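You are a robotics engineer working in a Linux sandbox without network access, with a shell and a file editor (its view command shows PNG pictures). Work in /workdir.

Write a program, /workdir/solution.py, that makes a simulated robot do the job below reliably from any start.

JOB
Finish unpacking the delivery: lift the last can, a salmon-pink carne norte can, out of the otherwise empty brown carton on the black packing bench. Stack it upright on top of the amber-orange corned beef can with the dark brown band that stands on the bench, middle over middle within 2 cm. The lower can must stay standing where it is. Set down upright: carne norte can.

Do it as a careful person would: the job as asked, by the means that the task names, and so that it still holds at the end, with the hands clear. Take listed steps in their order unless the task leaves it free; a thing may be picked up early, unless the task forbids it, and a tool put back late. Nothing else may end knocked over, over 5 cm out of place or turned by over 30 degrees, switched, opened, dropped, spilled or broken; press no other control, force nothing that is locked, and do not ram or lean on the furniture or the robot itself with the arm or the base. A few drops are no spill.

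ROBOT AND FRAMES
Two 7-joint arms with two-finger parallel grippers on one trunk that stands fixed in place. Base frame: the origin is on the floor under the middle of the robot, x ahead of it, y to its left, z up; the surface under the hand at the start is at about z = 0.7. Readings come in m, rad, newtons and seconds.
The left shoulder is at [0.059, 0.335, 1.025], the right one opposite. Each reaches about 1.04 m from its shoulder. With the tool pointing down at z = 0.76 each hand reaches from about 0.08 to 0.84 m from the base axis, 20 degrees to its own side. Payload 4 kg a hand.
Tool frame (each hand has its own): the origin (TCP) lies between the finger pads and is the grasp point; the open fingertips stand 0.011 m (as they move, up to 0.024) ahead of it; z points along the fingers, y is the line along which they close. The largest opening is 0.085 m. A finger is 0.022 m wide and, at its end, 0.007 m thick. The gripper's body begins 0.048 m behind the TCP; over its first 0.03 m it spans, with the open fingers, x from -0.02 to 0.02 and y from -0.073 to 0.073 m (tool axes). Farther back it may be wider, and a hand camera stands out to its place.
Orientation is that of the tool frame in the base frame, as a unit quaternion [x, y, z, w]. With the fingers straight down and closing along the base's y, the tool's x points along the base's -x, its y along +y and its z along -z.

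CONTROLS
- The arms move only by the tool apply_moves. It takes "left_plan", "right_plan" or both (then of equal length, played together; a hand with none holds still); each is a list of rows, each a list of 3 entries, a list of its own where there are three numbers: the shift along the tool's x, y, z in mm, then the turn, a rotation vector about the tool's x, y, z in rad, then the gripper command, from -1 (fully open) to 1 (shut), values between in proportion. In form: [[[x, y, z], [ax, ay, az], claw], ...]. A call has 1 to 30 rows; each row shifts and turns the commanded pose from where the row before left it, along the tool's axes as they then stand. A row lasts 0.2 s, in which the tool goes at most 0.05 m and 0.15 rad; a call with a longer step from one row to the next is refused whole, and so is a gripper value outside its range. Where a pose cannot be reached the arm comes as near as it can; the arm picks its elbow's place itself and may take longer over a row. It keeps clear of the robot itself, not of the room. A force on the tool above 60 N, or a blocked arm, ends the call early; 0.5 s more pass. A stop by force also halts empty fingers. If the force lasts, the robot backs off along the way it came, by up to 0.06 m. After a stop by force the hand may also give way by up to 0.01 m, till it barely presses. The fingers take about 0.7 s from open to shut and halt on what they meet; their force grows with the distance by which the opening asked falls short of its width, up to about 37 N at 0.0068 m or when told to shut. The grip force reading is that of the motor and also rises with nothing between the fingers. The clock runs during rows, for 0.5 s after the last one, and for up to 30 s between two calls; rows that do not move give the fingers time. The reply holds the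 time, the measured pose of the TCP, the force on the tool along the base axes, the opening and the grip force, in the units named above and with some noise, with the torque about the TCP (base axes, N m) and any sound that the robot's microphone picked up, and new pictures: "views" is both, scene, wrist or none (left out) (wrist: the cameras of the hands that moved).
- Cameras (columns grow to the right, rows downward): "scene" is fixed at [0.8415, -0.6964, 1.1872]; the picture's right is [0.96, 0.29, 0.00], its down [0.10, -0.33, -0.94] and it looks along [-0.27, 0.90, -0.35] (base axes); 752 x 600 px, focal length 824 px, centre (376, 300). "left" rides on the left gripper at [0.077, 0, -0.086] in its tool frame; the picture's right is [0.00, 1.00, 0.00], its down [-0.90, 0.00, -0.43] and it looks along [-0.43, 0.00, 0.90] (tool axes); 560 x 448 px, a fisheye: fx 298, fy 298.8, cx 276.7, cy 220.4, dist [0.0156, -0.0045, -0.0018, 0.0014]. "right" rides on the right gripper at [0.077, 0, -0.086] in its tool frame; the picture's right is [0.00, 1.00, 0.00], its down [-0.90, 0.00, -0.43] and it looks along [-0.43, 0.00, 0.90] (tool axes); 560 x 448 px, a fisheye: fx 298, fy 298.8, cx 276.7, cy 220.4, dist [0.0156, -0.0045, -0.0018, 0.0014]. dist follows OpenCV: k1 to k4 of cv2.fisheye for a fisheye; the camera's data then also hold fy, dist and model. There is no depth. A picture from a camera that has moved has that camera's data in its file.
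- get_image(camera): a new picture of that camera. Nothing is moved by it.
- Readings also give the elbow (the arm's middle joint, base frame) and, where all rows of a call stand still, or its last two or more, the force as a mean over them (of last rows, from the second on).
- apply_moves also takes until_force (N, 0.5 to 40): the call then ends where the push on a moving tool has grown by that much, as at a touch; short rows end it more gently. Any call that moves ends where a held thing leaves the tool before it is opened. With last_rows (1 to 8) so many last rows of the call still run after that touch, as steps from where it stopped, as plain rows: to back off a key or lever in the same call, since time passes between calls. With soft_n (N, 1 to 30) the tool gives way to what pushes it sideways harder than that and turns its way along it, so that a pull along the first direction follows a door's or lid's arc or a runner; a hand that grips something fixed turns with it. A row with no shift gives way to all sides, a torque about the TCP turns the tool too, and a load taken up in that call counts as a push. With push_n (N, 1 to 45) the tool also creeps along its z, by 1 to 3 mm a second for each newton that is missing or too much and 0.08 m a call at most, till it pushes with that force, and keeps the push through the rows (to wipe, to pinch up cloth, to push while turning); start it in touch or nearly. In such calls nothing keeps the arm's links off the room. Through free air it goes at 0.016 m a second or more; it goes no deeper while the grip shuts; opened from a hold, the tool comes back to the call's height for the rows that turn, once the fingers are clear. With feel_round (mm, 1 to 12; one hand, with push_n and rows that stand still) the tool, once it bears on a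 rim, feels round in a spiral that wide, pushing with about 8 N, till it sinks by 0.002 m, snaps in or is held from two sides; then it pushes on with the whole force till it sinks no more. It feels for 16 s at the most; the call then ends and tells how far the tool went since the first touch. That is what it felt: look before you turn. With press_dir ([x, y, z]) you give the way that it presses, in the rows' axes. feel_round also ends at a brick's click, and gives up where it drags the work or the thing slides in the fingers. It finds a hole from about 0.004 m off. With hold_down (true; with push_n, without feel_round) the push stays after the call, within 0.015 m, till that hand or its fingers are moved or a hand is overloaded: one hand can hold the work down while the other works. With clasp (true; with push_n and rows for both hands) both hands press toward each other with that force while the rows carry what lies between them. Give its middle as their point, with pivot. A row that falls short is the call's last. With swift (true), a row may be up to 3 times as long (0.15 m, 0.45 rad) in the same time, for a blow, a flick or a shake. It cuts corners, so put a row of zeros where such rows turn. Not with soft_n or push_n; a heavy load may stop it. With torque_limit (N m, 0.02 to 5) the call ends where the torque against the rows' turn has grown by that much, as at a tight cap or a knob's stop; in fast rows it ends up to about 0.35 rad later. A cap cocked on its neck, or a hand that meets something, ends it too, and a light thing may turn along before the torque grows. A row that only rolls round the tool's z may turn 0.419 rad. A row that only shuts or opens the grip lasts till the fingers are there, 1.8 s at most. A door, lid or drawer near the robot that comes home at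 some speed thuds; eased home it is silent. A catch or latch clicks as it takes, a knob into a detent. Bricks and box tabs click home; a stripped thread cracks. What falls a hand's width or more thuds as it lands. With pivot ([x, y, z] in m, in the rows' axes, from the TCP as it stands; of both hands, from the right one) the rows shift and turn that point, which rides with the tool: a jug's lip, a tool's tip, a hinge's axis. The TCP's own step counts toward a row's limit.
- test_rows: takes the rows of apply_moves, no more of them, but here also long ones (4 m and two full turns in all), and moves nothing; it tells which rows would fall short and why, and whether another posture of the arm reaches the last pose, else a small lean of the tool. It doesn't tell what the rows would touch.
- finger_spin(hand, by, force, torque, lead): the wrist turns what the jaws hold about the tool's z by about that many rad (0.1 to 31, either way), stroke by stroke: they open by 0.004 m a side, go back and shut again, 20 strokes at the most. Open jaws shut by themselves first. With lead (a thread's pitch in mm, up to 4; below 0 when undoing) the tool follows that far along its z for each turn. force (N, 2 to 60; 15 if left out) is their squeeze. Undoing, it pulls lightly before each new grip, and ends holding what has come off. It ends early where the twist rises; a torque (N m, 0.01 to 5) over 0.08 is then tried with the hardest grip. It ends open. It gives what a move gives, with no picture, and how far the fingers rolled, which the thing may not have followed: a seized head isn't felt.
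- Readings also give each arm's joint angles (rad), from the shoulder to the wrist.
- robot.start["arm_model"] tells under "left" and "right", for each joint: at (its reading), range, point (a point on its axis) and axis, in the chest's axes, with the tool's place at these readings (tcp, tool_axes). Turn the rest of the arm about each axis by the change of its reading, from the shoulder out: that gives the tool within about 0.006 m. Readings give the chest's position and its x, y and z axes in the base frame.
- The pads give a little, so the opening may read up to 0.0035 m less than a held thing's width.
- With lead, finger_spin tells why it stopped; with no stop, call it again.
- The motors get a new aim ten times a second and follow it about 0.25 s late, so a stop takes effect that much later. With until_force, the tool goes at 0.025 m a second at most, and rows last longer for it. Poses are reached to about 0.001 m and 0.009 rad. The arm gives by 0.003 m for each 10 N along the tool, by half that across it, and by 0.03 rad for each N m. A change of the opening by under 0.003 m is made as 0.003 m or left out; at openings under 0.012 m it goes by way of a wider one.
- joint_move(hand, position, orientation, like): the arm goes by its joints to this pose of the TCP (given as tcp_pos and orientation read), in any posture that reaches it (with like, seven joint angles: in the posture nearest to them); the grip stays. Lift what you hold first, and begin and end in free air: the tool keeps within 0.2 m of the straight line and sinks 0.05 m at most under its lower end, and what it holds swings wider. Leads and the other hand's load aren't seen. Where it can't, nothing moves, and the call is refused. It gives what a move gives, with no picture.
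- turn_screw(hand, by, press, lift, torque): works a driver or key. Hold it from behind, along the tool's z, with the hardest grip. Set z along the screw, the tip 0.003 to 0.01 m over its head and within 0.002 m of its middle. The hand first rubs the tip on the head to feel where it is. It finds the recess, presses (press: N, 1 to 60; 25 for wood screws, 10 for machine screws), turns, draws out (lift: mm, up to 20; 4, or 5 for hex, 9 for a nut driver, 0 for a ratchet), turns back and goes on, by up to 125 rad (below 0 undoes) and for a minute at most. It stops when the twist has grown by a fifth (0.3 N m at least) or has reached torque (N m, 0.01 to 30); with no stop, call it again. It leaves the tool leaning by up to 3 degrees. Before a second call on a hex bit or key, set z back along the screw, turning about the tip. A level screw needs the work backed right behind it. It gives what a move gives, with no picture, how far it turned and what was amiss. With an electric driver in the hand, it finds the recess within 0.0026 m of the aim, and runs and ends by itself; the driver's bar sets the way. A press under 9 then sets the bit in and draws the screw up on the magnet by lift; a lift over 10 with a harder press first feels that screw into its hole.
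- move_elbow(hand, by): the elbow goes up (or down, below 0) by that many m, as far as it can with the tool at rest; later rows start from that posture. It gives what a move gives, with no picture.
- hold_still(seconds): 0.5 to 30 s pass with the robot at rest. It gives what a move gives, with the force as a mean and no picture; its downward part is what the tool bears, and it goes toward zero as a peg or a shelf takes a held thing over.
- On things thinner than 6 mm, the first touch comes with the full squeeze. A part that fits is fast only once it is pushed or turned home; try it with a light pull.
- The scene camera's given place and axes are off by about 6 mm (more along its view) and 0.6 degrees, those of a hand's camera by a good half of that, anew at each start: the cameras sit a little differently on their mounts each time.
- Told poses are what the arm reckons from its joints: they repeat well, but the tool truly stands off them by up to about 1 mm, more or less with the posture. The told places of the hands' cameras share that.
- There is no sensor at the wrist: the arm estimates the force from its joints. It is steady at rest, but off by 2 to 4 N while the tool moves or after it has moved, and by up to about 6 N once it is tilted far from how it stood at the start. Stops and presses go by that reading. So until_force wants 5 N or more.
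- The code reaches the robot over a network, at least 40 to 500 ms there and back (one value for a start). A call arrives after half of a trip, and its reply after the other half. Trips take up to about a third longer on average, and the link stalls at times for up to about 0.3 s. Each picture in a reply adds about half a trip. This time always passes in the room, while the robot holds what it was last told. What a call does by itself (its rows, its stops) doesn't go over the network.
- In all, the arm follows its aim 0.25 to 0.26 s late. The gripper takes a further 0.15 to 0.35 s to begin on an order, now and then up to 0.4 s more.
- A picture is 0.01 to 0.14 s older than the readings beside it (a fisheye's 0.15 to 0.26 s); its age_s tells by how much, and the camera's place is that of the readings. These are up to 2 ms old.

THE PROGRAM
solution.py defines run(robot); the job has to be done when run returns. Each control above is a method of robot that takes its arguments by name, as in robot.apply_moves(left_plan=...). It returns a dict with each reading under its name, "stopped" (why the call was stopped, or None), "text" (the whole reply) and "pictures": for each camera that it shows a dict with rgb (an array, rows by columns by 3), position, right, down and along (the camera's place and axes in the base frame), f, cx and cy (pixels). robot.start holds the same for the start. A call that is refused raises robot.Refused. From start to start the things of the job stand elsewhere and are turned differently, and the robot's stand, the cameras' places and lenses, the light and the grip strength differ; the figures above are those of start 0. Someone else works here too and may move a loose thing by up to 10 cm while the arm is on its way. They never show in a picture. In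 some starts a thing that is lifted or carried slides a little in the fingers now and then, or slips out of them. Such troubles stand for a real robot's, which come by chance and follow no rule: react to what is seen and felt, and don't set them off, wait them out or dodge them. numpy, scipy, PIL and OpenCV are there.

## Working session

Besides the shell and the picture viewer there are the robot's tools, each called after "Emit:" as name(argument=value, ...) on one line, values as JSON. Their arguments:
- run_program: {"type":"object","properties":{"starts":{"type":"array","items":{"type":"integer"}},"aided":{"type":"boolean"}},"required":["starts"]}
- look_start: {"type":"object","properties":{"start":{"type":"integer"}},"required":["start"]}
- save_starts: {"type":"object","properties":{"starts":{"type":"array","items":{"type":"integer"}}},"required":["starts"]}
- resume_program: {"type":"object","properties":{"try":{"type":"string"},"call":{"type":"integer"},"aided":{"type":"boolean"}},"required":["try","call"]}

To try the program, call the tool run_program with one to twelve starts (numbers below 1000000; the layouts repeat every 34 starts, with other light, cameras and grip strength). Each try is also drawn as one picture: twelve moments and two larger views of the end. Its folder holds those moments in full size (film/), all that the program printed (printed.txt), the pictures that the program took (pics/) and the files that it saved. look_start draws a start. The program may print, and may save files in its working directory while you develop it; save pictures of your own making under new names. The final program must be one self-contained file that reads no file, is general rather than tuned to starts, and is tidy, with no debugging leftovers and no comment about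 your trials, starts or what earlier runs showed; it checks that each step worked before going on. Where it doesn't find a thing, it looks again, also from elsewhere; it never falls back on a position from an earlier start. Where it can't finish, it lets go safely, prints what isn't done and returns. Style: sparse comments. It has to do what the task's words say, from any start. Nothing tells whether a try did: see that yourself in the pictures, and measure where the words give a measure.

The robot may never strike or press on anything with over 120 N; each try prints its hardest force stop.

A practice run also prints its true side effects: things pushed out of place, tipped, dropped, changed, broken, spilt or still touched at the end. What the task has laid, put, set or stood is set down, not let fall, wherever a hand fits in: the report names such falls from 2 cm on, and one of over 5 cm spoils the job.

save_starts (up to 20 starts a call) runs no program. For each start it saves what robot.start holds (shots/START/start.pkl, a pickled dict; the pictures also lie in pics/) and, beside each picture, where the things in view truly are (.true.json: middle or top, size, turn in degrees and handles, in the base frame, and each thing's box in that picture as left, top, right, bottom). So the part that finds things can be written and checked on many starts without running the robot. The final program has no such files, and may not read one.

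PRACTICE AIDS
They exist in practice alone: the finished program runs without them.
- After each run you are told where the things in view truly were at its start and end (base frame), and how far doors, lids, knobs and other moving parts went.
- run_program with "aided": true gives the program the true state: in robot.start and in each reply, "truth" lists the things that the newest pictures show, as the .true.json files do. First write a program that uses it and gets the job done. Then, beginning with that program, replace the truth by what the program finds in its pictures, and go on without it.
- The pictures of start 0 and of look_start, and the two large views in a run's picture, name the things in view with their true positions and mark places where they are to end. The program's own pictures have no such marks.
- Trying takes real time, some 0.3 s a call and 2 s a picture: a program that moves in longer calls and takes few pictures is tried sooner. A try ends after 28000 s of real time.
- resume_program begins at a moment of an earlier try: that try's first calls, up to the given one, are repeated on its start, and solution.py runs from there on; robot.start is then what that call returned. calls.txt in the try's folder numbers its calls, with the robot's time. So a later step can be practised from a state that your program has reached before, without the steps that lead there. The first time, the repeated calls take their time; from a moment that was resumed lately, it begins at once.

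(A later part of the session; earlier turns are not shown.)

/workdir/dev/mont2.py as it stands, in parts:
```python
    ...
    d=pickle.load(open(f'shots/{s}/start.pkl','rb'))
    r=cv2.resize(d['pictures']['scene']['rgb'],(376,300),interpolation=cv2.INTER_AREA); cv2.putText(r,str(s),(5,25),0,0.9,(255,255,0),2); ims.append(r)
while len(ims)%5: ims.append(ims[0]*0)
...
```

Emit:
run_program(starts=[0,1], aided=true)

```text
start 0: the program ran to its end; ended at 52 s after 16 calls; force stops 0; side effects: none; picture: runs/004_start0/film.png
truly, at the start (base frame, m): carne norte can middle [0.883, -0.042, 0.748], turned -90.0 degrees; corned beef can middle [0.691, 0.021, 0.744], turned 109.0 degrees; corn chip bag middle [0.698, 0.345, 0.887], turned 101.0 degrees; tomato sardine can middle [0.56, -0.18, 0.744], turned -90.0 degrees; corn chip bag middle [0.696, 0.355, 0.846], turned 90.0 degrees; snack carton right flap middle [0.762, 0.206, 0.843], turned to 184.0 degrees (shut 0.0, open 130.0); cheese puff bag middle [0.681, 0.438, 0.877], turned -97.0 degrees; cracker bag middle [0.713, 0.37, 0.813], turned -76.0 degrees; snack carton front flap middle [0.616, 0.443, 0.792], turned to 250.0 degrees (shut 0.0, open 130.0); choco bite bag middle [0.714, 0.303, 0.751], turned -82.0 degrees; can carton left flap middle [0.838, 0.148, 0.904], turned to 118.0 degrees (shut 0.0, open 130.0); can carton front flap middle [0.744, -0.05, 0.833], turned to 252.0 degrees (shut 0.0, open 130.0); choco bite bag middle [0.843, 0.305, 0.876], turned -107.0 degrees; cheese puff bag middle [0.815, 0.346, 0.846], turned 85.0 degrees; choco bite bag middle [0.703, 0.484, 0.839], turned 169.0 degrees; mackerel can middle [0.515, 0.49, 0.744], turned -71.0 degrees
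truly, at the end (base frame, m): carne norte can middle [0.691, 0.021, 0.828], turned -96.0 degrees; corned beef can middle [0.691, 0.021, 0.744], turned 109.0 degrees; can carton front flap middle [0.744, -0.05, 0.833], turned to 252.0 degrees (shut 0.0, open 130.0); corn chip bag middle [0.698, 0.345, 0.887], turned 101.0 degrees; can carton left flap middle [0.838, 0.148, 0.904], turned to 118.0 degrees (shut 0.0, open 130.0); snack carton right flap middle [0.762, 0.206, 0.843], turned to 184.0 degrees (shut 0.0, open 130.0); corn chip bag middle [0.696, 0.355, 0.846], turned 90.0 degrees; choco bite bag middle [0.843, 0.305, 0.876], turned -107.0 degrees; can carton middle [0.84, -0.055, 0.786], turned -90.0 degrees; cheese puff bag middle [0.681, 0.438, 0.877], turned -97.0 degrees; can carton back flap middle [0.944, -0.021, 0.916], turned to 106.0 degrees (shut 0.0, open 130.0); cheese puff bag middle [0.815, 0.346, 0.846], turned 85.0 degrees; choco bite bag middle [0.824, 0.417, 0.912], turned 128.0 degrees; cracker bag middle [0.713, 0.37, 0.813], turned -76.0 degrees; choco bite bag middle [0.714, 0.303, 0.751], turned -82.0 degrees; cassava chip bag middle [0.89, 0.371, 0.878], turned -45.0 degrees
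truly, parts that move: snack carton right flap turns from 0 (shut) to 130 (open) degrees: 184 at the start, 184 to 184 on the way, 184 at the end; snack carton front flap turns from 0 (shut) to 130 (open) degrees: 250 at the start, 250 to 250 on the way, 250 at the end; can carton left flap turns from 0 (shut) to 130 (open) degrees: 118 at the start, 118 to 118 on the way, 118 at the end; can carton front flap turns from 0 (shut) to 130 (open) degrees: 252 at the start, 252 to 252 on the way, 252 at the end; can carton right flap turns from 0 (shut) to 130 (open) degrees: 232 at the start, 232 to 232 on the way, 232 at the end; can carton back flap turns from 0 (shut) to 130 (open) degrees: 106 at the start, 106 to 106 on the way, 106 at the end
survey left err [-0.2 -0.3 -0.1] 0.005 q4 1.375 F [-0.6, -0.3, -0.3] w 0.0853 0.2 None 5.8 | [0.883, -0.042, 0.748] 0 [ 49. 243. 424.] [0.691, 0.021, 0.744]
survey right err [ 0.9 -0.1 -0.1] 0.002 q4 1.363 F [0.1, 0.6, 0.4] w 0.0853 0.0 None 11.8 | [0.883, -0.042, 0.748] 0 [  48. -157.  425.] [0.691, 0.021, 0.744]
plan right (35, np.int64(31), 0.025, np.float64(0.010828614055886414))
watch left err [ 0.1  0.5 -0.3] 0.003 q4 1.452 F [-0.6, 0.2, -0.3] w 0.0853 0.0 None 15.0 | [0.883, -0.042, 0.748] 0 [ 33.  -4. 460.] [0.691, 0.021, 0.744]
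plan right (35, np.int64(31), 0.025, np.float64(0.010828614055886414))
above right err [ 0.  -0.5 -0.9] 0.003 q4 0.281 F [-0.7, 0.4, 1.0] w 0.0753 0.1 None 18.7 | [0.883, -0.042, 0.748] 0 [-96.   7. 208.] [0.691, 0.021, 0.744]
near right err [ 0.1 -0.2  0. ] 0.003 q4 0.353 F [-1.3, 1.0, 2.7] w 0.0753 0.1 None 25.9 | [0.883, -0.042, 0.748] 0 [-41.  -0.  68.] [0.691, 0.021, 0.744]
down right err [-0.4 -0.1  0. ] 0.006 q4 0.4 F [-2.0, -0.5, 1.2] w 0.0753 0.0 None 29.6 | [0.883, -0.042, 0.748] 0 [-9.  0. 16.] [0.691, 0.021, 0.744]
shut right err [0.1 0.1 0.4] 0.0 q4 0.398 F [-2.0, 0.0, 3.2] w 0.0532 36.3 None 31.8 | [0.883, -0.042, 0.748] 0 [-10.   0.  17.] [0.691, 0.021, 0.744]
lift1 right err [ 0.4  0.7 -0.3] 0.005 q4 0.361 F [0.4, 0.4, -1.1] w 0.0532 37.0 None 34.0 | [0.884, -0.041, 0.798] 1 [-9.  0. 16.] [0.691, 0.021, 0.744]
lift2 right err [ 0.5 -0.3 -0.5] 0.004 q4 0.283 F [-1.7, 0.5, -1.3] w 0.0532 36.2 None 36.8 | [0.862, -0.048, 0.948] 0 [-9. -0. 16.] [0.691, 0.021, 0.744]
carry right err [-0.2 -0.9  0.2] 0.005 q4 1.52 F [0.7, -0.1, -0.9] w 0.0532 36.6 None 39.8 | [0.63, -0.014, 0.948] 0 [-10.  -0.  17.] [0.691, 0.021, 0.744]
over right err [0.2 0.4 0.5] 0.006 q4 1.361 F [0.7, -0.1, 0.0] w 0.0532 36.0 None 42.4 | [0.692, 0.022, 0.852] 1 [-9. -0. 17.] [0.691, 0.021, 0.744]
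set right err [0.5 0.7 4. ] 0.004 q4 1.372 F [0.0, -0.7, 5.8] w 0.0532 36.7 None 46.1 | [0.691, 0.022, 0.829] 0 [-9. -1. 16.] [0.691, 0.021, 0.744]
open right err [-0.1 -0.2  0. ] 0.0 q4 1.374 F [0.6, 0.0, 1.3] w 0.0853 0.1 None 49.1 | [0.691, 0.021, 0.828] 0 [-10.   0.  17.] [0.691, 0.021, 0.744]
away right err [-0.3 -0.3 -4.6] 0.004 q4 1.272 F [-0.5, 0.0, 1.2] w 0.0853 0.0 None 51.4 | [0.691, 0.021, 0.828] 0 [-58.   0.  99.] [0.691, 0.021, 0.744]

start 1: the program ran to its end; ended at 57 s after 16 calls; force stops 0; side effects: none; picture: runs/004_start1/film.png
truly, at the start (base frame, m): carne norte can middle [0.933, 0.008, 0.748], turned -90.0 degrees; corned beef can middle [0.618, 0.152, 0.744], turned 54.0 degrees; corn chip bag middle [0.748, 0.395, 0.887], turned 101.0 degrees; corn chip bag middle [0.746, 0.405, 0.846], turned 90.0 degrees; cheese puff bag middle [0.731, 0.488, 0.877], turned -97.0 degrees; snack carton front flap middle [0.666, 0.493, 0.792], turned to 250.0 degrees (shut 0.0, open 130.0); tomato sardine can middle [0.61, -0.13, 0.744], turned -90.0 degrees; cracker bag middle [0.763, 0.42, 0.813], turned -76.0 degrees; snack carton right flap middle [0.812, 0.256, 0.843], turned to 184.0 degrees (shut 0.0, open 130.0); wafer bag middle [0.734, 0.594, 0.896], turned -101.0 degrees; choco bite bag middle [0.753, 0.534, 0.839], turned 169.0 degrees; mackerel can middle [0.565, 0.54, 0.744], turned -71.0 degrees; choco bite bag middle [0.764, 0.352, 0.751], turned -82.0 degrees; can carton left flap middle [0.888, 0.198, 0.904], turned to 118.0 degrees (shut 0.0, open 130.0); choco bite bag middle [0.874, 0.467, 0.912], turned 128.0 degrees; cheese puff bag middle [0.865, 0.396, 0.846], turned 85.0 degrees
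truly, at the end (base frame, m): carne norte can middle [0.615, 0.152, 0.83], turned -65.0 degrees; corned beef can middle [0.618, 0.152, 0.744], turned 54.0 degrees; snack carton right flap middle [0.812, 0.256, 0.843], turned to 184.0 degrees (shut 0.0, open 130.0); can carton front flap middle [0.794, 0.0, 0.833], turned to 252.0 degrees (shut 0.0, open 130.0); can carton left flap middle [0.888, 0.198, 0.904], turned to 118.0 degrees (shut 0.0, open 130.0); corn chip bag middle [0.748, 0.395, 0.887], turned 101.0 degrees; tomato sardine can middle [0.61, -0.13, 0.744], turned -90.0 degrees; corn chip bag middle [0.746, 0.405, 0.846], turned 90.0 degrees; choco bite bag middle [0.764, 0.352, 0.751], turned -82.0 degrees; cracker bag middle [0.763, 0.42, 0.813], turned -76.0 degrees; choco bite bag middle [0.893, 0.355, 0.876], turned -107.0 degrees; cheese puff bag middle [0.731, 0.488, 0.877], turned -97.0 degrees; cheese puff bag middle [0.865, 0.396, 0.846], turned 85.0 degrees; cracker bag middle [0.773, 0.396, 0.736], turned -106.0 degrees; can carton middle [0.89, -0.005, 0.786], turned -90.0 degrees; corn chip bag middle [0.873, 0.367, 0.779], turned -94.0 degrees
truly, parts that move: snack carton front flap turns from 0 (shut) to 130 (open) degrees: 250 at the start, 250 to 250 on the way, 250 at the end; snack carton right flap turns from 0 (shut) to 130 (open) degrees: 184 at the start, 184 to 184 on the way, 184 at the end; can carton left flap turns from 0 (shut) to 130 (open) degrees: 118 at the start, 118 to 118 on the way, 118 at the end; can carton front flap turns from 0 (shut) to 130 (open) degrees: 252 at the start, 252 to 252 on the way, 252 at the end; can carton right flap turns from 0 (shut) to 130 (open) degrees: 232 at the start, 232 to 232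 on the way, 232 at the end; can carton back flap turns from 0 (shut) to 130 (open) degrees: 106 at the start, 106 to 106 on the way, 106 at the end
survey left err [ 0.  -0.3  0.1] 0.005 q4 1.368 F [-1.4, 1.0, 1.1] w 0.0853 0.0 None 5.9 | [0.933, 0.008, 0.748] 0 [ 92. 194. 448.] [0.618, 0.152, 0.744]
survey right err [0.  0.3 1.2] 0.006 q4 1.377 F [-0.4, 1.1, -1.6] w 0.0853 0.1 None 12.2 | [0.933, 0.008, 0.748] 0 [  90. -207.  450.] [0.618, 0.152, 0.744]
plan left (-40, np.int64(46), 0.008, np.float64(0.00502738251139518))
watch right err [ 0.2 -0.  -0.6] 0.004 q4 1.737 F [-1.0, 3.8, -2.4] w 0.0853 0.0 None 15.4 | [0.933, 0.008, 0.748] 0 [205. 151. 372.] [0.618, 0.152, 0.744]
plan left (-40, np.int64(46), 0.008, np.float64(0.00502738251139518))
above left err [-1.6 -0.6 -1.1] 0.007 q4 0.304 F [-1.5, -0.1, -1.0] w 0.0751 0.0 None 19.7 | [0.933, 0.008, 0.748] 0 [-163.  -12.  184.] [0.618, 0.152, 0.744]
near left err [-0.1  0.7  0.3] 0.007 q4 0.288 F [-1.5, -1.1, 0.8] w 0.0751 0.1 None 27.2 | [0.933, 0.008, 0.748] 0 [-69.   0.  68.] [0.618, 0.152, 0.744]
down left err [ 0.5 -0.3  0.4] 0.007 q4 0.302 F [-2.3, -0.5, -0.5] w 0.0751 0.1 None 31.2 | [0.933, 0.008, 0.748] 0 [-26.   0.  25.] [0.618, 0.152, 0.744]
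shut left err [ 0.  -0.3  0.3] 0.011 q4 0.328 F [-1.7, -1.5, 1.6] w 0.0527 42.5 None 33.8 | [0.933, 0.008, 0.748] 0 [-27.   0.  25.] [0.618, 0.152, 0.744]
lift1 left err [ 0.7  0.3 -0.8] 0.005 q4 0.295 F [-0.5, -0.8, -2.7] w 0.0527 42.2 None 36.3 | [0.933, 0.009, 0.797] 0 [-27.  -0.  25.] [0.618, 0.152, 0.744]
lift2 left err [-0.8  0.5  0.4] 0.006 q4 0.276 F [-0.5, -2.1, -2.1] w 0.0527 42.3 None 39.4 | [0.913, 0.014, 0.948] 0 [-27.   0.  24.] [0.618, 0.152, 0.744]
carry left err [-0.6 -1.8 -2.4] 0.01 q4 2.231 F [-1.0, -0.4, -2.7] w 0.0524 41.3 None 43.9 | [0.55, 0.172, 0.945] 1 [-27.  -0.  25.] [0.618, 0.152, 0.744]
over left err [-0.5  0.4 -0.9] 0.005 q4 2.119 F [-1.0, -0.1, -0.8] w 0.0524 41.6 None 46.9 | [0.616, 0.153, 0.851] 0 [-27.  -0.  24.] [0.618, 0.152, 0.744]
set left err [ 0.7 -0.1  8.3] 0.01 q4 2.133 F [-1.3, 0.0, -0.2] w 0.0524 41.3 stopped in row 12 (left hand): the force on the tool changed by as much as was asked; the commanded pose now lies on the row's line, as far along as the tool got 50.8 | [0.619, 0.152, 0.832] 1 [-27.  -0.  24.] [0.618, 0.152, 0.744]
open left err [0. 0. 0.] 0.003 q4 2.131 F [-0.9, -0.4, -0.6] w 0.0853 0.0 None 53.1 | [0.615, 0.152, 0.83] 6 [-31.   1.  23.] [0.618, 0.152, 0.744]
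away left err [0.4 0.6 0.1] 0.004 q4 2.032 F [-1.7, -0.6, -0.5] w 0.0853 0.2 None 55.7 | [0.615, 0.152, 0.83] 6 [-104.    1.   92.] [0.618, 0.152, 0.744]
```

```bash
cd /workdir; cat > dev/show.py <<'E'
import pickle,sys,cv2,numpy as np
# show.py out run:tag:cam[:x0,y0,w] ...
ims=[];C={}
for a in sys.argv[2:]:
    f=a.split(':'); L=C.setdefault(f[0],pickle.load(open(f'runs/{f[0]}/log.pkl','rb')))
    r=[r for t,r in L if t==f[1] and f[2] in r['pictures']][-1]; im=r['pictures'][f[2]]['rgb']
    if len(f)>3:
        x,y,w=map(int,f[3].split(',')); im=im[y:y+w*4//5,x:x+w]
    im=cv2.resize(im,(560,448),interpolation=cv2.INTER_CUBIC); cv2.putText(im,' '.join(f[:3]),(5,18),0,0.55,(255,255,0),1); ims.append(im)
while len(ims)%3: ims.append(ims[0]*0)
cv2.imwrite(sys.argv[1],np.vstack([np.hstack(ims[i:i+3]) for i in range(0,len(ims),3)])[...,::-1])
E
r=004_start1; python3 dev/show.py dev/m0.png $r:near:left $r:shut:left $r:carry:left $r:side:right:180,130,200 $r:away:left $r:end:right:180,130,200; cat runs/$r/calls.txt | cut -c1-150
```

```text
1 5.9 s apply_moves
2 12.2 s apply_moves
3 15.4 s apply_moves
4 19.7 s apply_moves
5 27.2 s apply_moves
6 31.2 s apply_moves
7 33.8 s apply_moves
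8 36.3 s apply_moves
9 39.4 s apply_moves
10 43.9 s apply_moves
11 46.9 s apply_moves
12 47.5 s get_image
13 50.8 s apply_moves
14 53.1 s apply_moves
15 55.7 s apply_moves
16 56.2 s get_image
```

View /workdir/dev/m0.png

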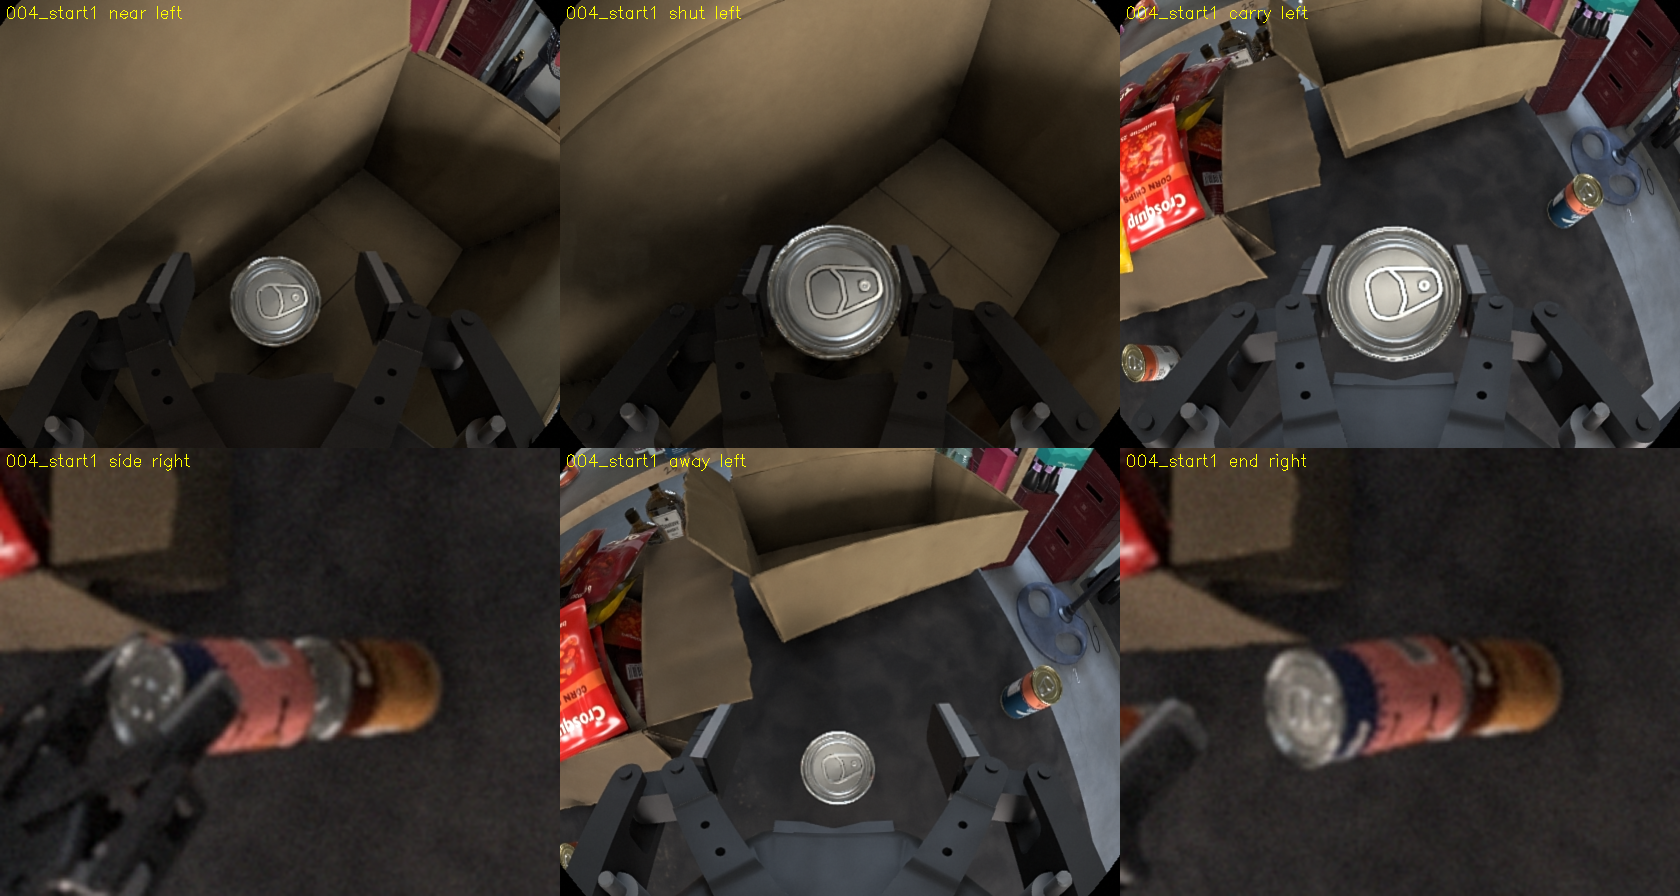

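```bash
cd /workdir; python3 - <<'E'
s=open('solution.py').read()
s=s.replace("import pickle\n","import pickle\ndef print(*a):\n    open('out.txt','a').write(' '.join(map(str,a))+'\\n')\n",1)
open('solution.py','w').write(s)
E
cp solution.py dev/aided1.py
```

```text
(no output)
```

Emit:
run_program(starts=[2,5,6,7,10,16,25,27,28,35], aided=true)

```text
start 2: the program ran to its end; ended at 51 s after 16 calls; force stops 0; side effects: none; picture: runs/005_start2/film.png
truly, at the start (base frame, m): carne norte can middle [0.883, -0.042, 0.748], turned -90.0 degrees; corned beef can middle [0.585, 0.124, 0.744], turned 100.0 degrees; tomato sardine can middle [0.56, -0.18, 0.744], turned -90.0 degrees; corn chip bag middle [0.698, 0.345, 0.887], turned 101.0 degrees; corn chip bag middle [0.696, 0.355, 0.846], turned 90.0 degrees; can carton front flap middle [0.744, -0.05, 0.833], turned to 252.0 degrees (shut 0.0, open 130.0); cheese puff bag middle [0.681, 0.438, 0.877], turned -97.0 degrees; snack carton right flap middle [0.762, 0.206, 0.843], turned to 184.0 degrees (shut 0.0, open 130.0); cracker bag middle [0.713, 0.37, 0.813], turned -76.0 degrees; snack carton front flap middle [0.616, 0.443, 0.792], turned to 250.0 degrees (shut 0.0, open 130.0); can carton left flap middle [0.838, 0.148, 0.904], turned to 118.0 degrees (shut 0.0, open 130.0); choco bite bag middle [0.714, 0.303, 0.751], turned -82.0 degrees; can carton right flap middle [0.867, -0.233, 0.838], turned to 232.0 degrees (shut 0.0, open 130.0); choco bite bag middle [0.843, 0.305, 0.876], turned -107.0 degrees; cheese puff bag middle [0.815, 0.346, 0.846], turned 85.0 degrees; wafer bag middle [0.684, 0.544, 0.896], turned -101.0 degrees
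truly, at the end (base frame, m): carne norte can middle [0.586, 0.126, 0.83], turned -82.0 degrees; corned beef can middle [0.585, 0.124, 0.744], turned 101.0 degrees; corn chip bag middle [0.698, 0.345, 0.887], turned 101.0 degrees; cheese puff bag middle [0.681, 0.438, 0.877], turned -97.0 degrees; snack carton right flap middle [0.762, 0.206, 0.843], turned to 184.0 degrees (shut 0.0, open 130.0); corn chip bag middle [0.696, 0.355, 0.846], turned 90.0 degrees; can carton left flap middle [0.838, 0.148, 0.904], turned to 118.0 degrees (shut 0.0, open 130.0); can carton front flap middle [0.744, -0.05, 0.833], turned to 252.0 degrees (shut 0.0, open 130.0); wafer bag middle [0.684, 0.544, 0.896], turned -101.0 degrees; snack carton front flap middle [0.616, 0.443, 0.792], turned to 250.0 degrees (shut 0.0, open 130.0); cracker bag middle [0.713, 0.37, 0.813], turned -76.0 degrees; choco bite bag middle [0.703, 0.484, 0.839], turned 169.0 degrees; choco bite bag middle [0.824, 0.417, 0.912], turned 128.0 degrees; choco bite bag middle [0.714, 0.303, 0.751], turned -82.0 degrees; milk candy bag middle [0.699, 0.552, 0.863], turned -14.0 degrees; cheese puff bag middle [0.815, 0.346, 0.846], turned 85.0 degrees
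truly, parts that move: can carton front flap turns from 0 (shut) to 130 (open) degrees: 252 at the start, 252 to 252 on the way, 252 at the end; snack carton right flap turns from 0 (shut) to 130 (open) degrees: 184 at the start, 184 to 184 on the way, 184 at the end; snack carton front flap turns from 0 (shut) to 130 (open) degrees: 250 at the start, 250 to 250 on the way, 250 at the end; can carton left flap turns from 0 (shut) to 130 (open) degrees: 118 at the start, 118 to 118 on the way, 118 at the end; can carton right flap turns from 0 (shut) to 130 (open) degrees: 232 at the start, 232 to 232 on the way, 232 at the end; can carton back flap turns from 0 (shut) to 130 (open) degrees: 106 at the start, 106 to 106 on the way, 106 at the end

start 5: the program ran to its end; ended at 52 s after 16 calls; force stops 0; side effects: none; picture: runs/005_start5/film.png
truly, at the start (base frame, m): carne norte can middle [0.883, 0.008, 0.748], turned -90.0 degrees; corned beef can middle [0.499, -0.057, 0.744], turned -69.0 degrees; corn chip bag middle [0.698, 0.395, 0.887], turned 101.0 degrees; tomato sardine can middle [0.56, -0.13, 0.744], turned -90.0 degrees; snack carton right flap middle [0.762, 0.256, 0.843], turned to 184.0 degrees (shut 0.0, open 130.0); corn chip bag middle [0.696, 0.405, 0.846], turned 90.0 degrees; cheese puff bag middle [0.681, 0.488, 0.877], turned -97.0 degrees; cracker bag middle [0.713, 0.42, 0.813], turned -76.0 degrees; choco bite bag middle [0.714, 0.353, 0.751], turned -82.0 degrees; can carton left flap middle [0.838, 0.198, 0.904], turned to 118.0 degrees (shut 0.0, open 130.0); snack carton front flap middle [0.616, 0.493, 0.792], turned to 250.0 degrees (shut 0.0, open 130.0); can carton front flap middle [0.744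, 0.0, 0.833], turned to 252.0 degrees (shut 0.0, open 130.0); choco bite bag middle [0.843, 0.355, 0.876], turned -107.0 degrees; cheese puff bag middle [0.815, 0.396, 0.846], turned 85.0 degrees; choco bite bag middle [0.703, 0.534, 0.839], turned 169.0 degrees; mackerel can middle [0.515, 0.54, 0.744], turned -71.0 degrees
truly, at the end (base frame, m): carne norte can middle [0.499, -0.058, 0.828], turned -105.0 degrees; corned beef can middle [0.499, -0.057, 0.744], turned -69.0 degrees; tomato sardine can middle [0.56, -0.13, 0.744], turned -90.0 degrees; can carton front flap middle [0.744, 0.0, 0.833], turned to 252.0 degrees (shut 0.0, open 130.0); can carton right flap middle [0.867, -0.183, 0.838], turned to 232.0 degrees (shut 0.0, open 130.0); can carton middle [0.84, -0.005, 0.786], turned -90.0 degrees; snack carton right flap middle [0.762, 0.256, 0.843], turned to 184.0 degrees (shut 0.0, open 130.0); can carton left flap middle [0.838, 0.198, 0.904], turned to 118.0 degrees (shut 0.0, open 130.0)
truly, parts that move: snack carton right flap turns from 0 (shut) to 130 (open) degrees: 184 at the start, 184 to 184 on the way, 184 at the end; can carton left flap turns from 0 (shut) to 130 (open) degrees: 118 at the start, 118 to 118 on the way, 118 at the end; snack carton front flap turns from 0 (shut) to 130 (open) degrees: 250 at the start, 250 to 250 on the way, 250 at the end; can carton front flap turns from 0 (shut) to 130 (open) degrees: 252 at the start, 252 to 252 on the way, 252 at the end; can carton right flap turns from 0 (shut) to 130 (open) degrees: 232 at the start, 232 to 232 on the way, 232 at the end; can carton back flap turns from 0 (shut) to 130 (open) degrees: 106 at the start, 106 to 106 on the way, 106 at the end

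start 6: the program ran to its end; ended at 50 s after 16 calls; force stops 0; side effects: none; picture: runs/005_start6/film.png
truly, at the start (base frame, m): carne norte can middle [0.883, -0.092, 0.748], turned -90.0 degrees; corned beef can middle [0.573, 0.158, 0.744], turned 15.0 degrees; tomato sardine can middle [0.56, -0.23, 0.744], turned -90.0 degrees; can carton front flap middle [0.744, -0.099, 0.833], turned to 252.0 degrees (shut 0.0, open 130.0); corn chip bag middle [0.698, 0.295, 0.887], turned 101.0 degrees; corn chip bag middle [0.696, 0.305, 0.846], turned 90.0 degrees; cheese puff bag middle [0.681, 0.388, 0.877], turned -97.0 degrees; snack carton right flap middle [0.762, 0.156, 0.843], turned to 184.0 degrees (shut 0.0, open 130.0); snack carton front flap middle [0.616, 0.393, 0.792], turned to 250.0 degrees (shut 0.0, open 130.0); cracker bag middle [0.713, 0.321, 0.813], turned -76.0 degrees; can carton right flap middle [0.867, -0.282, 0.838], turned to 232.0 degrees (shut 0.0, open 130.0)
truly, at the end (base frame, m): carne norte can middle [0.574, 0.158, 0.828], turned -82.0 degrees; corned beef can middle [0.573, 0.158, 0.744], turned 15.0 degrees; corn chip bag middle [0.698, 0.295, 0.887], turned 101.0 degrees; cheese puff bag middle [0.681, 0.388, 0.877], turned -97.0 degrees; snack carton right flap middle [0.762, 0.156, 0.843], turned to 184.0 degrees (shut 0.0, open 130.0); corn chip bag middle [0.696, 0.305, 0.846], turned 90.0 degrees; wafer bag middle [0.684, 0.494, 0.896], turned -101.0 degrees; cracker bag middle [0.713, 0.321, 0.813], turned -76.0 degrees; choco bite bag middle [0.714, 0.253, 0.751], turned -82.0 degrees; choco bite bag middle [0.702, 0.435, 0.839], turned 169.0 degrees; snack carton front flap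 middle [0.616, 0.393, 0.792], turned to 250.0 degrees (shut 0.0, open 130.0); milk candy bag middle [0.699, 0.502, 0.863], turned -14.0 degrees; can carton left flap middle [0.838, 0.099, 0.904], turned to 118.0 degrees (shut 0.0, open 130.0); choco bite bag middle [0.843, 0.256, 0.876], turned -107.0 degrees; cheese puff bag middle [0.815, 0.296, 0.846], turned 85.0 degrees; choco bite bag middle [0.824, 0.368, 0.912], turned 128.0 degrees
truly, parts that move: can carton front flap turns from 0 (shut) to 130 (open) degrees: 252 at the start, 252 to 252 on the way, 252 at the end; snack carton right flap turns from 0 (shut) to 130 (open) degrees: 184 at the start, 184 to 184 on the way, 184 at the end; snack carton front flap turns from 0 (shut) to 130 (open) degrees: 250 at the start, 250 to 250 on the way, 250 at the end; can carton right flap turns from 0 (shut) to 130 (open) degrees: 232 at the start, 232 to 232 on the way, 232 at the end; can carton left flap turns from 0 (shut) to 130 (open) degrees: 118 at the start, 118 to 118 on the way, 118 at the end; can carton back flap turns from 0 (shut) to 130 (open) degrees: 106 at the start, 106 to 106 on the way, 106 at the end

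start 7: the program ran to its end; ended at 50 s after 16 calls; force stops 0; side effects: none; picture: runs/005_start7/film.png
truly, at the start (base frame, m): carne norte can middle [0.883, -0.042, 0.748], turned -90.0 degrees; corned beef can middle [0.678, -0.131, 0.744], turned 109.0 degrees; corn chip bag middle [0.698, 0.345, 0.887], turned 101.0 degrees; tomato sardine can middle [0.56, -0.18, 0.744], turned -90.0 degrees; corn chip bag middle [0.696, 0.355, 0.846], turned 90.0 degrees; snack carton right flap middle [0.762, 0.206, 0.843], turned to 184.0 degrees (shut 0.0, open 130.0); cheese puff bag middle [0.681, 0.438, 0.877], turned -97.0 degrees; cracker bag middle [0.713, 0.37, 0.813], turned -76.0 degrees; can carton left flap middle [0.838, 0.148, 0.904], turned to 118.0 degrees (shut 0.0, open 130.0); snack carton front flap middle [0.616, 0.443, 0.792], turned to 250.0 degrees (shut 0.0, open 130.0); can carton front flap middle [0.744, -0.05, 0.833], turned to 252.0 degrees (shut 0.0, open 130.0); choco bite bag middle [0.714, 0.303, 0.751], turned -82.0 degrees; choco bite bag middle [0.843, 0.305, 0.876], turned -107.0 degrees; cheese puff bag middle [0.815, 0.346, 0.846], turned 85.0 degrees; choco bite bag middle [0.703, 0.484, 0.839], turned 169.0 degrees; choco bite bag middle [0.824, 0.417, 0.912], turned 128.0 degrees
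truly, at the end (base frame, m): carne norte can middle [0.678, -0.131, 0.828], turned -107.0 degrees; corned beef can middle [0.678, -0.131, 0.744], turned 109.0 degrees; can carton front flap middle [0.744, -0.05, 0.833], turned to 252.0 degrees (shut 0.0, open 130.0); can carton left flap middle [0.838, 0.148, 0.904], turned to 118.0 degrees (shut 0.0, open 130.0); can carton right flap middle [0.867, -0.233, 0.838], turned to 232.0 degrees (shut 0.0, open 130.0); tomato sardine can middle [0.56, -0.18, 0.744], turned -90.0 degrees; snack carton right flap middle [0.762, 0.206, 0.843], turned to 184.0 degrees (shut 0.0, open 130.0); can carton middle [0.84, -0.055, 0.786], turned -90.0 degrees; can carton back flap middle [0.944, -0.021, 0.916], turned to 106.0 degrees (shut 0.0, open 130.0); corn chip bag middle [0.698, 0.345, 0.887], turned 101.0 degrees; choco bite bag middle [0.843, 0.305, 0.876], turned -107.0 degrees; corn chip bag middle [0.696, 0.355, 0.846], turned 90.0 degrees; spanish sardine can middle [1.021, -0.141, 0.946], turned -40.0 degrees; corn oil sardine can middle [1.019, -0.085, 0.946], turned -82.0 degrees; smoked sardine can middle [1.02, -0.196, 0.946], turned -152.0 degrees; afritada can middle [1.021, -0.141, 1.03], turned -142.0 degrees
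truly, parts that move: snack carton right flap turns from 0 (shut) to 130 (open) degrees: 184 at the start, 184 to 184 on the way, 184 at the end; can carton left flap turns from 0 (shut) to 130 (open) degrees: 118 at the start, 118 to 118 on the way, 118 at the end; snack carton front flap turns from 0 (shut) to 130 (open) degrees: 250 at the start, 250 to 250 on the way, 250 at the end; can carton front flap turns from 0 (shut) to 130 (open) degrees: 252 at the start, 252 to 252 on the way, 252 at the end; can carton right flap turns from 0 (shut) to 130 (open) degrees: 232 at the start, 232 to 232 on the way, 232 at the end; can carton back flap turns from 0 (shut) to 130 (open) degrees: 106 at the start, 106 to 106 on the way, 106 at the end

start 10: the program ran to its end; ended at 42 s after 12 calls; force stops 0; side effects: none; picture: runs/005_start10/film.png
truly, at the start (base frame, m): carne norte can middle [0.883, -0.142, 0.748], turned -90.0 degrees; corned beef can middle [0.466, 0.077, 0.744], turned -43.0 degrees; corn chip bag middle [0.698, 0.245, 0.887], turned 101.0 degrees; corn chip bag middle [0.696, 0.255, 0.846], turned 90.0 degrees; cheese puff bag middle [0.681, 0.338, 0.877], turned -97.0 degrees; tomato sardine can middle [0.56, -0.28, 0.744], turned -90.0 degrees; snack carton front flap middle [0.616, 0.343, 0.792], turned to 250.0 degrees (shut 0.0, open 130.0); cracker bag middle [0.713, 0.271, 0.813], turned -76.0 degrees; choco bite bag middle [0.702, 0.385, 0.839], turned 169.0 degrees; wafer bag middle [0.684, 0.444, 0.896], turned -101.0 degrees; snack carton right flap middle [0.762, 0.106, 0.843], turned to 184.0 degrees (shut 0.0, open 130.0); mackerel can middle [0.515, 0.39, 0.744], turned -71.0 degrees;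 choco bite bag middle [0.714, 0.203, 0.751], turned -82.0 degrees; can carton front flap middle [0.744, -0.149, 0.833], turned to 252.0 degrees (shut 0.0, open 130.0); milk candy bag middle [0.699, 0.452, 0.863], turned -14.0 degrees; choco bite bag middle [0.824, 0.318, 0.912], turned 128.0 degrees
truly, at the end (base frame, m): carne norte can middle [0.881, -0.143, 0.748], turned -80.0 degrees; corned beef can middle [0.466, 0.077, 0.744], turned -43.0 degrees; can carton back flap middle [0.944, -0.121, 0.916], turned to 106.0 degrees (shut 0.0, open 130.0); can carton middle [0.841, -0.155, 0.786], turned -90.0 degrees; hot sardine can middle [1.02, -0.129, 0.946], turned -98.0 degrees; can carton front flap middle [0.744, -0.15, 0.833], turned to 252.0 degrees (shut 0.0, open 130.0); corn oil sardine can middle [1.019, -0.185, 0.946], turned -82.0 degrees; corn oil sardine can middle [1.018, -0.073, 0.946], turned -20.0 degrees; spanish sardine can middle [1.021, -0.241, 0.946], turned -40.0 degrees; fried sardine can middle [1.018, -0.019, 0.946], turned -50.0 degrees; corn oil sardine can middle [1.066, -0.158, 0.946], turned -102.0 degrees; hot sardine can middle [1.066, -0.101, 0.946], turned -90.0 degrees; menudo can middle [1.02, -0.129, 1.03], turned -112.0 degrees; can carton left flap middle [0.838, 0.049, 0.904], turned to 118.0 degrees (shut 0.0, open 130.0); can carton right flap middle [0.867, -0.332, 0.838], turned to 232.0 degrees (shut 0.0, open 130.0); chili sardine can middle [1.019, -0.185, 1.034], turned 48.0 degrees
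truly, parts that move: snack carton front flap turns from 0 (shut) to 130 (open) degrees: 250 at the start, 250 to 250 on the way, 250 at the end; snack carton right flap turns from 0 (shut) to 130 (open) degrees: 184 at the start, 184 to 184 on the way, 184 at the end; can carton front flap turns from 0 (shut) to 130 (open) degrees: 252 at the start, 252 to 252 on the way, 252 at the end; can carton left flap turns from 0 (shut) to 130 (open) degrees: 118 at the start, 118 to 118 on the way, 118 at the end; can carton back flap turns from 0 (shut) to 130 (open) degrees: 106 at the start, 106 to 106 on the way, 106 at the end; can carton right flap turns from 0 (shut) to 130 (open) degrees: 232 at the start, 232 to 232 on the way, 232 at the end

start 16: the program ran to its end; ended at 52 s after 16 calls; force stops 0; side effects: none; picture: runs/005_start16/film.png
truly, at the start (base frame, m): carne norte can middle [0.883, -0.042, 0.748], turned -90.0 degrees; corned beef can middle [0.672, -0.164, 0.744], turned -49.0 degrees; tomato sardine can middle [0.56, -0.18, 0.744], turned -90.0 degrees; corn chip bag middle [0.698, 0.345, 0.887], turned 101.0 degrees; snack carton right flap middle [0.762, 0.206, 0.843], turned to 184.0 degrees (shut 0.0, open 130.0); corn chip bag middle [0.696, 0.355, 0.846], turned 90.0 degrees; cheese puff bag middle [0.681, 0.438, 0.877], turned -97.0 degrees; can carton front flap middle [0.744, -0.05, 0.833], turned to 252.0 degrees (shut 0.0, open 130.0); can carton left flap middle [0.838, 0.148, 0.904], turned to 118.0 degrees (shut 0.0, open 130.0); cracker bag middle [0.713, 0.37, 0.813], turned -76.0 degrees; snack carton front flap middle [0.616, 0.443, 0.792], turned to 250.0 degrees (shut 0.0, open 130.0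); choco bite bag middle [0.714, 0.303, 0.751], turned -82.0 degrees
truly, at the end (base frame, m): carne norte can middle [0.67, -0.166, 0.83], turned -108.0 degrees; corned beef can middle [0.672, -0.164, 0.744], turned -49.0 degrees; can carton front flap middle [0.744, -0.05, 0.833], turned to 252.0 degrees (shut 0.0, open 130.0); can carton right flap middle [0.867, -0.233, 0.838], turned to 232.0 degrees (shut 0.0, open 130.0); tomato sardine can middle [0.56, -0.18, 0.744], turned -90.0 degrees; can carton left flap middle [0.838, 0.148, 0.904], turned to 118.0 degrees (shut 0.0, open 130.0); snack carton right flap middle [0.762, 0.206, 0.843], turned to 184.0 degrees (shut 0.0, open 130.0); can carton middle [0.84, -0.055, 0.786], turned -90.0 degrees; can carton back flap middle [0.944, -0.021, 0.916], turned to 106.0 degrees (shut 0.0, open 130.0); corn chip bag middle [0.698, 0.345, 0.887], turned 101.0 degrees; smoked sardine can middle [1.02, -0.196, 0.946], turned -152.0 degrees; spanish sardine can middle [1.021, -0.141, 0.946], turned -40.0 degrees; choco bite bag middle [0.843, 0.305, 0.876], turned -107.0 degrees; corn oil sardine can middle [1.019, -0.085, 0.946], turned -82.0 degrees; corn chip bag middle [0.696, 0.355, 0.846], turned 90.0 degrees; meat loaf can middle [1.02, -0.196, 1.03], turned -15.0 degrees
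truly, parts that move: snack carton right flap turns from 0 (shut) to 130 (open) degrees: 184 at the start, 184 to 184 on the way, 184 at the end; can carton front flap turns from 0 (shut) to 130 (open) degrees: 252 at the start, 252 to 252 on the way, 252 at the end; can carton left flap turns from 0 (shut) to 130 (open) degrees: 118 at the start, 118 to 118 on the way, 118 at the end; snack carton front flap turns from 0 (shut) to 130 (open) degrees: 250 at the start, 250 to 250 on the way, 250 at the end; can carton right flap turns from 0 (shut) to 130 (open) degrees: 232 at the start, 232 to 232 on the way, 232 at the end; can carton back flap turns from 0 (shut) to 130 (open) degrees: 106 at the start, 106 to 106 on the way, 106 at the end

start 25: the program ran to its end; ended at 55 s after 16 calls; force stops 0; side effects: none; picture: runs/005_start25/film.png
truly, at the start (base frame, m): carne norte can middle [0.883, -0.042, 0.748], turned -90.0 degrees; corned beef can middle [0.458, -0.183, 0.744], turned 149.0 degrees; corn chip bag middle [0.698, 0.345, 0.887], turned 101.0 degrees; snack carton right flap middle [0.762, 0.206, 0.843], turned to 184.0 degrees (shut 0.0, open 130.0); corn chip bag middle [0.696, 0.355, 0.846], turned 90.0 degrees; tomato sardine can middle [0.56, -0.18, 0.744], turned -90.0 degrees; cheese puff bag middle [0.681, 0.438, 0.877], turned -97.0 degrees; can carton left flap middle [0.838, 0.148, 0.904], turned to 118.0 degrees (shut 0.0, open 130.0); cracker bag middle [0.713, 0.37, 0.813], turned -76.0 degrees; choco bite bag middle [0.714, 0.303, 0.751], turned -82.0 degrees; snack carton front flap middle [0.616, 0.443, 0.792], turned to 250.0 degrees (shut 0.0, open 130.0); can carton front flap middle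 [0.744, -0.05, 0.833], turned to 252.0 degrees (shut 0.0, open 130.0); choco bite bag middle [0.843, 0.305, 0.876], turned -107.0 degrees; cheese puff bag middle [0.815, 0.346, 0.846], turned 85.0 degrees; choco bite bag middle [0.703, 0.484, 0.839], turned 169.0 degrees; choco bite bag middle [0.824, 0.417, 0.912], turned 128.0 degrees
truly, at the end (base frame, m): carne norte can middle [0.459, -0.186, 0.83], turned -97.0 degrees; corned beef can middle [0.458, -0.183, 0.744], turned 149.0 degrees; tomato sardine can middle [0.56, -0.18, 0.744], turned -90.0 degrees; can carton front flap middle [0.744, -0.05, 0.833], turned to 252.0 degrees (shut 0.0, open 130.0); snack carton right flap middle [0.762, 0.206, 0.843], turned to 184.0 degrees (shut 0.0, open 130.0); can carton right flap middle [0.867, -0.233, 0.838], turned to 232.0 degrees (shut 0.0, open 130.0); corn chip bag middle [0.698, 0.345, 0.887], turned 101.0 degrees; can carton left flap middle [0.838, 0.148, 0.904], turned to 118.0 degrees (shut 0.0, open 130.0); corn chip bag middle [0.696, 0.355, 0.846], turned 90.0 degrees
truly, parts that move: snack carton right flap turns from 0 (shut) to 130 (open) degrees: 184 at the start, 184 to 184 on the way, 184 at the end; can carton left flap turns from 0 (shut) to 130 (open) degrees: 118 at the start, 118 to 118 on the way, 118 at the end; snack carton front flap turns from 0 (shut) to 130 (open) degrees: 250 at the start, 250 to 250 on the way, 250 at the end; can carton front flap turns from 0 (shut) to 130 (open) degrees: 252 at the start, 252 to 252 on the way, 252 at the end; can carton right flap turns from 0 (shut) to 130 (open) degrees: 232 at the start, 232 to 232 on the way, 232 at the end; can carton back flap turns from 0 (shut) to 130 (open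) degrees: 106 at the start, 106 to 106 on the way, 106 at the end

start 27: the program ran to its end; ended at 43 s after 12 calls; force stops 0; side effects: none; picture: runs/005_start27/film.png
truly, at the start (base frame, m): carne norte can middle [0.883, 0.008, 0.748], turned -90.0 degrees; corned beef can middle [0.599, 0.232, 0.744], turned -77.0 degrees; corn chip bag middle [0.698, 0.395, 0.887], turned 101.0 degrees; cheese puff bag middle [0.681, 0.488, 0.877], turned -97.0 degrees; corn chip bag middle [0.696, 0.405, 0.846], turned 90.0 degrees; snack carton front flap middle [0.616, 0.493, 0.792], turned to 250.0 degrees (shut 0.0, open 130.0); cracker bag middle [0.713, 0.42, 0.813], turned -76.0 degrees; tomato sardine can middle [0.56, -0.13, 0.744], turned -90.0 degrees; wafer bag middle [0.684, 0.594, 0.896], turned -101.0 degrees; mackerel can middle [0.515, 0.54, 0.744], turned -71.0 degrees; choco bite bag middle [0.703, 0.534, 0.839], turned 169.0 degrees; milk candy bag middle [0.699, 0.602, 0.863], turned -14.0 degrees; can carton front flap middle [0.744, 0.0, 0.833], turned to 252.0 degrees (shut 0.0, open 130.0); snack carton right flap middle [0.762, 0.256, 0.843], turned to 184.0 degrees (shut 0.0, open 130.0); choco bite bag middle [0.824, 0.467, 0.912], turned 128.0 degrees; cheese puff bag middle [0.815, 0.396, 0.846], turned 85.0 degrees
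truly, at the end (base frame, m): carne norte can middle [0.88, 0.008, 0.748], turned -96.0 degrees; corned beef can middle [0.599, 0.232, 0.744], turned -77.0 degrees; can carton back flap middle [0.944, 0.029, 0.916], turned to 106.0 degrees (shut 0.0, open 130.0); hot sardine can middle [1.02, 0.02, 0.946], turned -98.0 degrees; corn oil sardine can middle [1.019, -0.035, 0.946], turned -82.0 degrees; corn oil sardine can middle [1.018, 0.077, 0.946], turned -20.0 degrees; menudo can middle [1.02, 0.02, 1.03], turned -112.0 degrees; can carton front flap middle [0.744, 0.0, 0.833], turned to 252.0 degrees (shut 0.0, open 130.0); chili sardine can middle [1.019, -0.035, 1.034], turned 48.0 degrees; can carton left flap middle [0.838, 0.199, 0.904], turned to 118.0 degrees (shut 0.0, open 130.0); fried sardine can middle [1.018, 0.131, 0.946], turned -50.0 degrees; spanish sardine can middle [1.021, -0.091, 0.946], turned -40.0 degrees; can carton middle [0.841, -0.005, 0.786], turned -90.0 degrees; afritada can middle [1.021, -0.091, 1.03], turned -142.0 degrees; corn oil sardine can middle [1.066, -0.008, 0.946], turned -102.0 degrees; hot sardine can middle [1.066, 0.049, 0.946], turned -90.0 degrees
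truly, parts that move: snack carton front flap turns from 0 (shut) to 130 (open) degrees: 250 at the start, 250 to 250 on the way, 250 at the end; can carton front flap turns from 0 (shut) to 130 (open) degrees: 252 at the start, 252 to 252 on the way, 252 at the end; snack carton right flap turns from 0 (shut) to 130 (open) degrees: 184 at the start, 184 to 184 on the way, 184 at the end; can carton left flap turns from 0 (shut) to 130 (open) degrees: 118 at the start, 118 to 118 on the way, 118 at the end; can carton right flap turns from 0 (shut) to 130 (open) degrees: 232 at the start, 232 to 232 on the way, 232 at the end; can carton back flap turns from 0 (shut) to 130 (open) degrees: 106 at the start, 106 to 106 on the way, 106 at the end

start 28: the program ran to its end; ended at 54 s after 16 calls; force stops 0; side effects: none; picture: runs/005_start28/film.png
truly, at the start (base frame, m): carne norte can middle [0.883, -0.092, 0.748], turned -90.0 degrees; corned beef can middle [0.525, 0.147, 0.744], turned -133.0 degrees; tomato sardine can middle [0.56, -0.23, 0.744], turned -90.0 degrees; corn chip bag middle [0.698, 0.295, 0.887], turned 101.0 degrees; can carton front flap middle [0.744, -0.099, 0.833], turned to 252.0 degrees (shut 0.0, open 130.0); corn chip bag middle [0.696, 0.305, 0.846], turned 90.0 degrees; cheese puff bag middle [0.681, 0.388, 0.877], turned -97.0 degrees; snack carton front flap middle [0.616, 0.393, 0.792], turned to 250.0 degrees (shut 0.0, open 130.0); cracker bag middle [0.713, 0.321, 0.813], turned -76.0 degrees; snack carton right flap middle [0.762, 0.156, 0.843], turned to 184.0 degrees (shut 0.0, open 130.0); wafer bag middle [0.684, 0.494, 0.896], turned -101.0 degrees; choco bite bag middle [0.714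, 0.253, 0.751], turned -82.0 degrees; mackerel can middle [0.515, 0.44, 0.744], turned -71.0 degrees; choco bite bag middle [0.824, 0.368, 0.912], turned 128.0 degrees; cheese puff bag middle [0.815, 0.296, 0.846], turned 85.0 degrees; milk candy bag middle [0.699, 0.502, 0.863], turned -14.0 degrees
truly, at the end (base frame, m): carne norte can middle [0.525, 0.148, 0.828], turned -75.0 degrees; corned beef can middle [0.525, 0.147, 0.744], turned -133.0 degrees; corn chip bag middle [0.698, 0.295, 0.887], turned 101.0 degrees; cheese puff bag middle [0.681, 0.388, 0.877], turned -97.0 degrees; corn chip bag middle [0.696, 0.305, 0.846], turned 90.0 degrees; snack carton right flap middle [0.762, 0.156, 0.843], turned to 184.0 degrees (shut 0.0, open 130.0); wafer bag middle [0.684, 0.494, 0.896], turned -101.0 degrees; snack carton front flap middle [0.616, 0.393, 0.792], turned to 250.0 degrees (shut 0.0, open 130.0); cracker bag middle [0.713, 0.321, 0.813], turned -76.0 degrees; choco bite bag middle [0.714, 0.253, 0.751], turned -82.0 degrees; milk candy bag middle [0.699, 0.502, 0.863], turned -14.0 degrees; mackerel can middle [0.515, 0.44, 0.744], turned -71.0 degrees; can carton left flap middle [0.838, 0.099, 0.904], turned to 118.0 degrees (shut 0.0, open 130.0); cheese puff bag middle [0.815, 0.296, 0.846], turned 85.0 degrees; choco bite bag middle [0.843, 0.256, 0.876], turned -107.0 degrees; choco bite bag middle [0.824, 0.368, 0.912], turned 128.0 degrees
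truly, parts that move: can carton front flap turns from 0 (shut) to 130 (open) degrees: 252 at the start, 252 to 252 on the way, 252 at the end; snack carton front flap turns from 0 (shut) to 130 (open) degrees: 250 at the start, 250 to 250 on the way, 250 at the end; snack carton right flap turns from 0 (shut) to 130 (open) degrees: 184 at the start, 184 to 184 on the way, 184 at the end; can carton left flap turns from 0 (shut) to 130 (open) degrees: 118 at the start, 118 to 118 on the way, 118 at the end; can carton right flap turns from 0 (shut) to 130 (open) degrees: 232 at the start, 232 to 232 on the way, 232 at the end; can carton back flap turns from 0 (shut) to 130 (open) degrees: 106 at the start, 106 to 106 on the way, 106 at the end

start 35: the program ran to its end; ended at 51 s after 16 calls; force stops 0; side effects: none; picture: runs/005_start35/film.png
truly, at the start (base frame, m): carne norte can middle [0.933, 0.008, 0.748], turned -90.0 degrees; corned beef can middle [0.618, 0.152, 0.744], turned 54.0 degrees; tomato sardine can middle [0.61, -0.13, 0.744], turned -90.0 degrees; corn chip bag middle [0.748, 0.395, 0.887], turned 101.0 degrees
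truly, at the end (base frame, m): carne norte can middle [0.618, 0.152, 0.828], turned -64.0 degrees; corned beef can middle [0.618, 0.152, 0.744], turned 54.0 degrees; snack carton right flap middle [0.812, 0.256, 0.843], turned to 184.0 degrees (shut 0.0, open 130.0); can carton front flap middle [0.794, 0.0, 0.833], turned to 252.0 degrees (shut 0.0, open 130.0); can carton left flap middle [0.888, 0.199, 0.904], turned to 118.0 degrees (shut 0.0, open 130.0); corn chip bag middle [0.748, 0.395, 0.887], turned 101.0 degrees; tomato sardine can middle [0.61, -0.13, 0.744], turned -90.0 degrees; corn chip bag middle [0.746, 0.405, 0.846], turned 90.0 degrees; choco bite bag middle [0.764, 0.353, 0.751], turned -82.0 degrees; cracker bag middle [0.763, 0.421, 0.813], turned -76.0 degrees; choco bite bag middle [0.893, 0.356, 0.876], turned -107.0 degrees; cheese puff bag middle [0.731, 0.488, 0.877], turned -97.0 degrees; cheese puff bag middle [0.865, 0.396, 0.846], turned 85.0 degrees; cracker bag middle [0.773, 0.396, 0.736], turned -106.0 degrees; can carton middle [0.89, -0.005, 0.786], turned -90.0 degrees; corn chip bag middle [0.873, 0.367, 0.779], turned -94.0 degrees
truly, parts that move: snack carton right flap turns from 0 (shut) to 130 (open) degrees: 184 at the start, 184 to 184 on the way, 184 at the end; can carton left flap turns from 0 (shut) to 130 (open) degrees: 118 at the start, 118 to 118 on the way, 118 at the end; can carton front flap turns from 0 (shut) to 130 (open) degrees: 252 at the start, 252 to 252 on the way, 252 at the end; snack carton front flap turns from 0 (shut) to 130 (open) degrees: 250 at the start, 250 to 250 on the way, 250 at the end; can carton right flap turns from 0 (shut) to 130 (open) degrees: 232 at the start, 232 to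 232 on the way, 232 at the end; can carton back flap turns from 0 (shut) to 130 (open) degrees: 106 at the start, 106 to 106 on the way, 106 at the end
```

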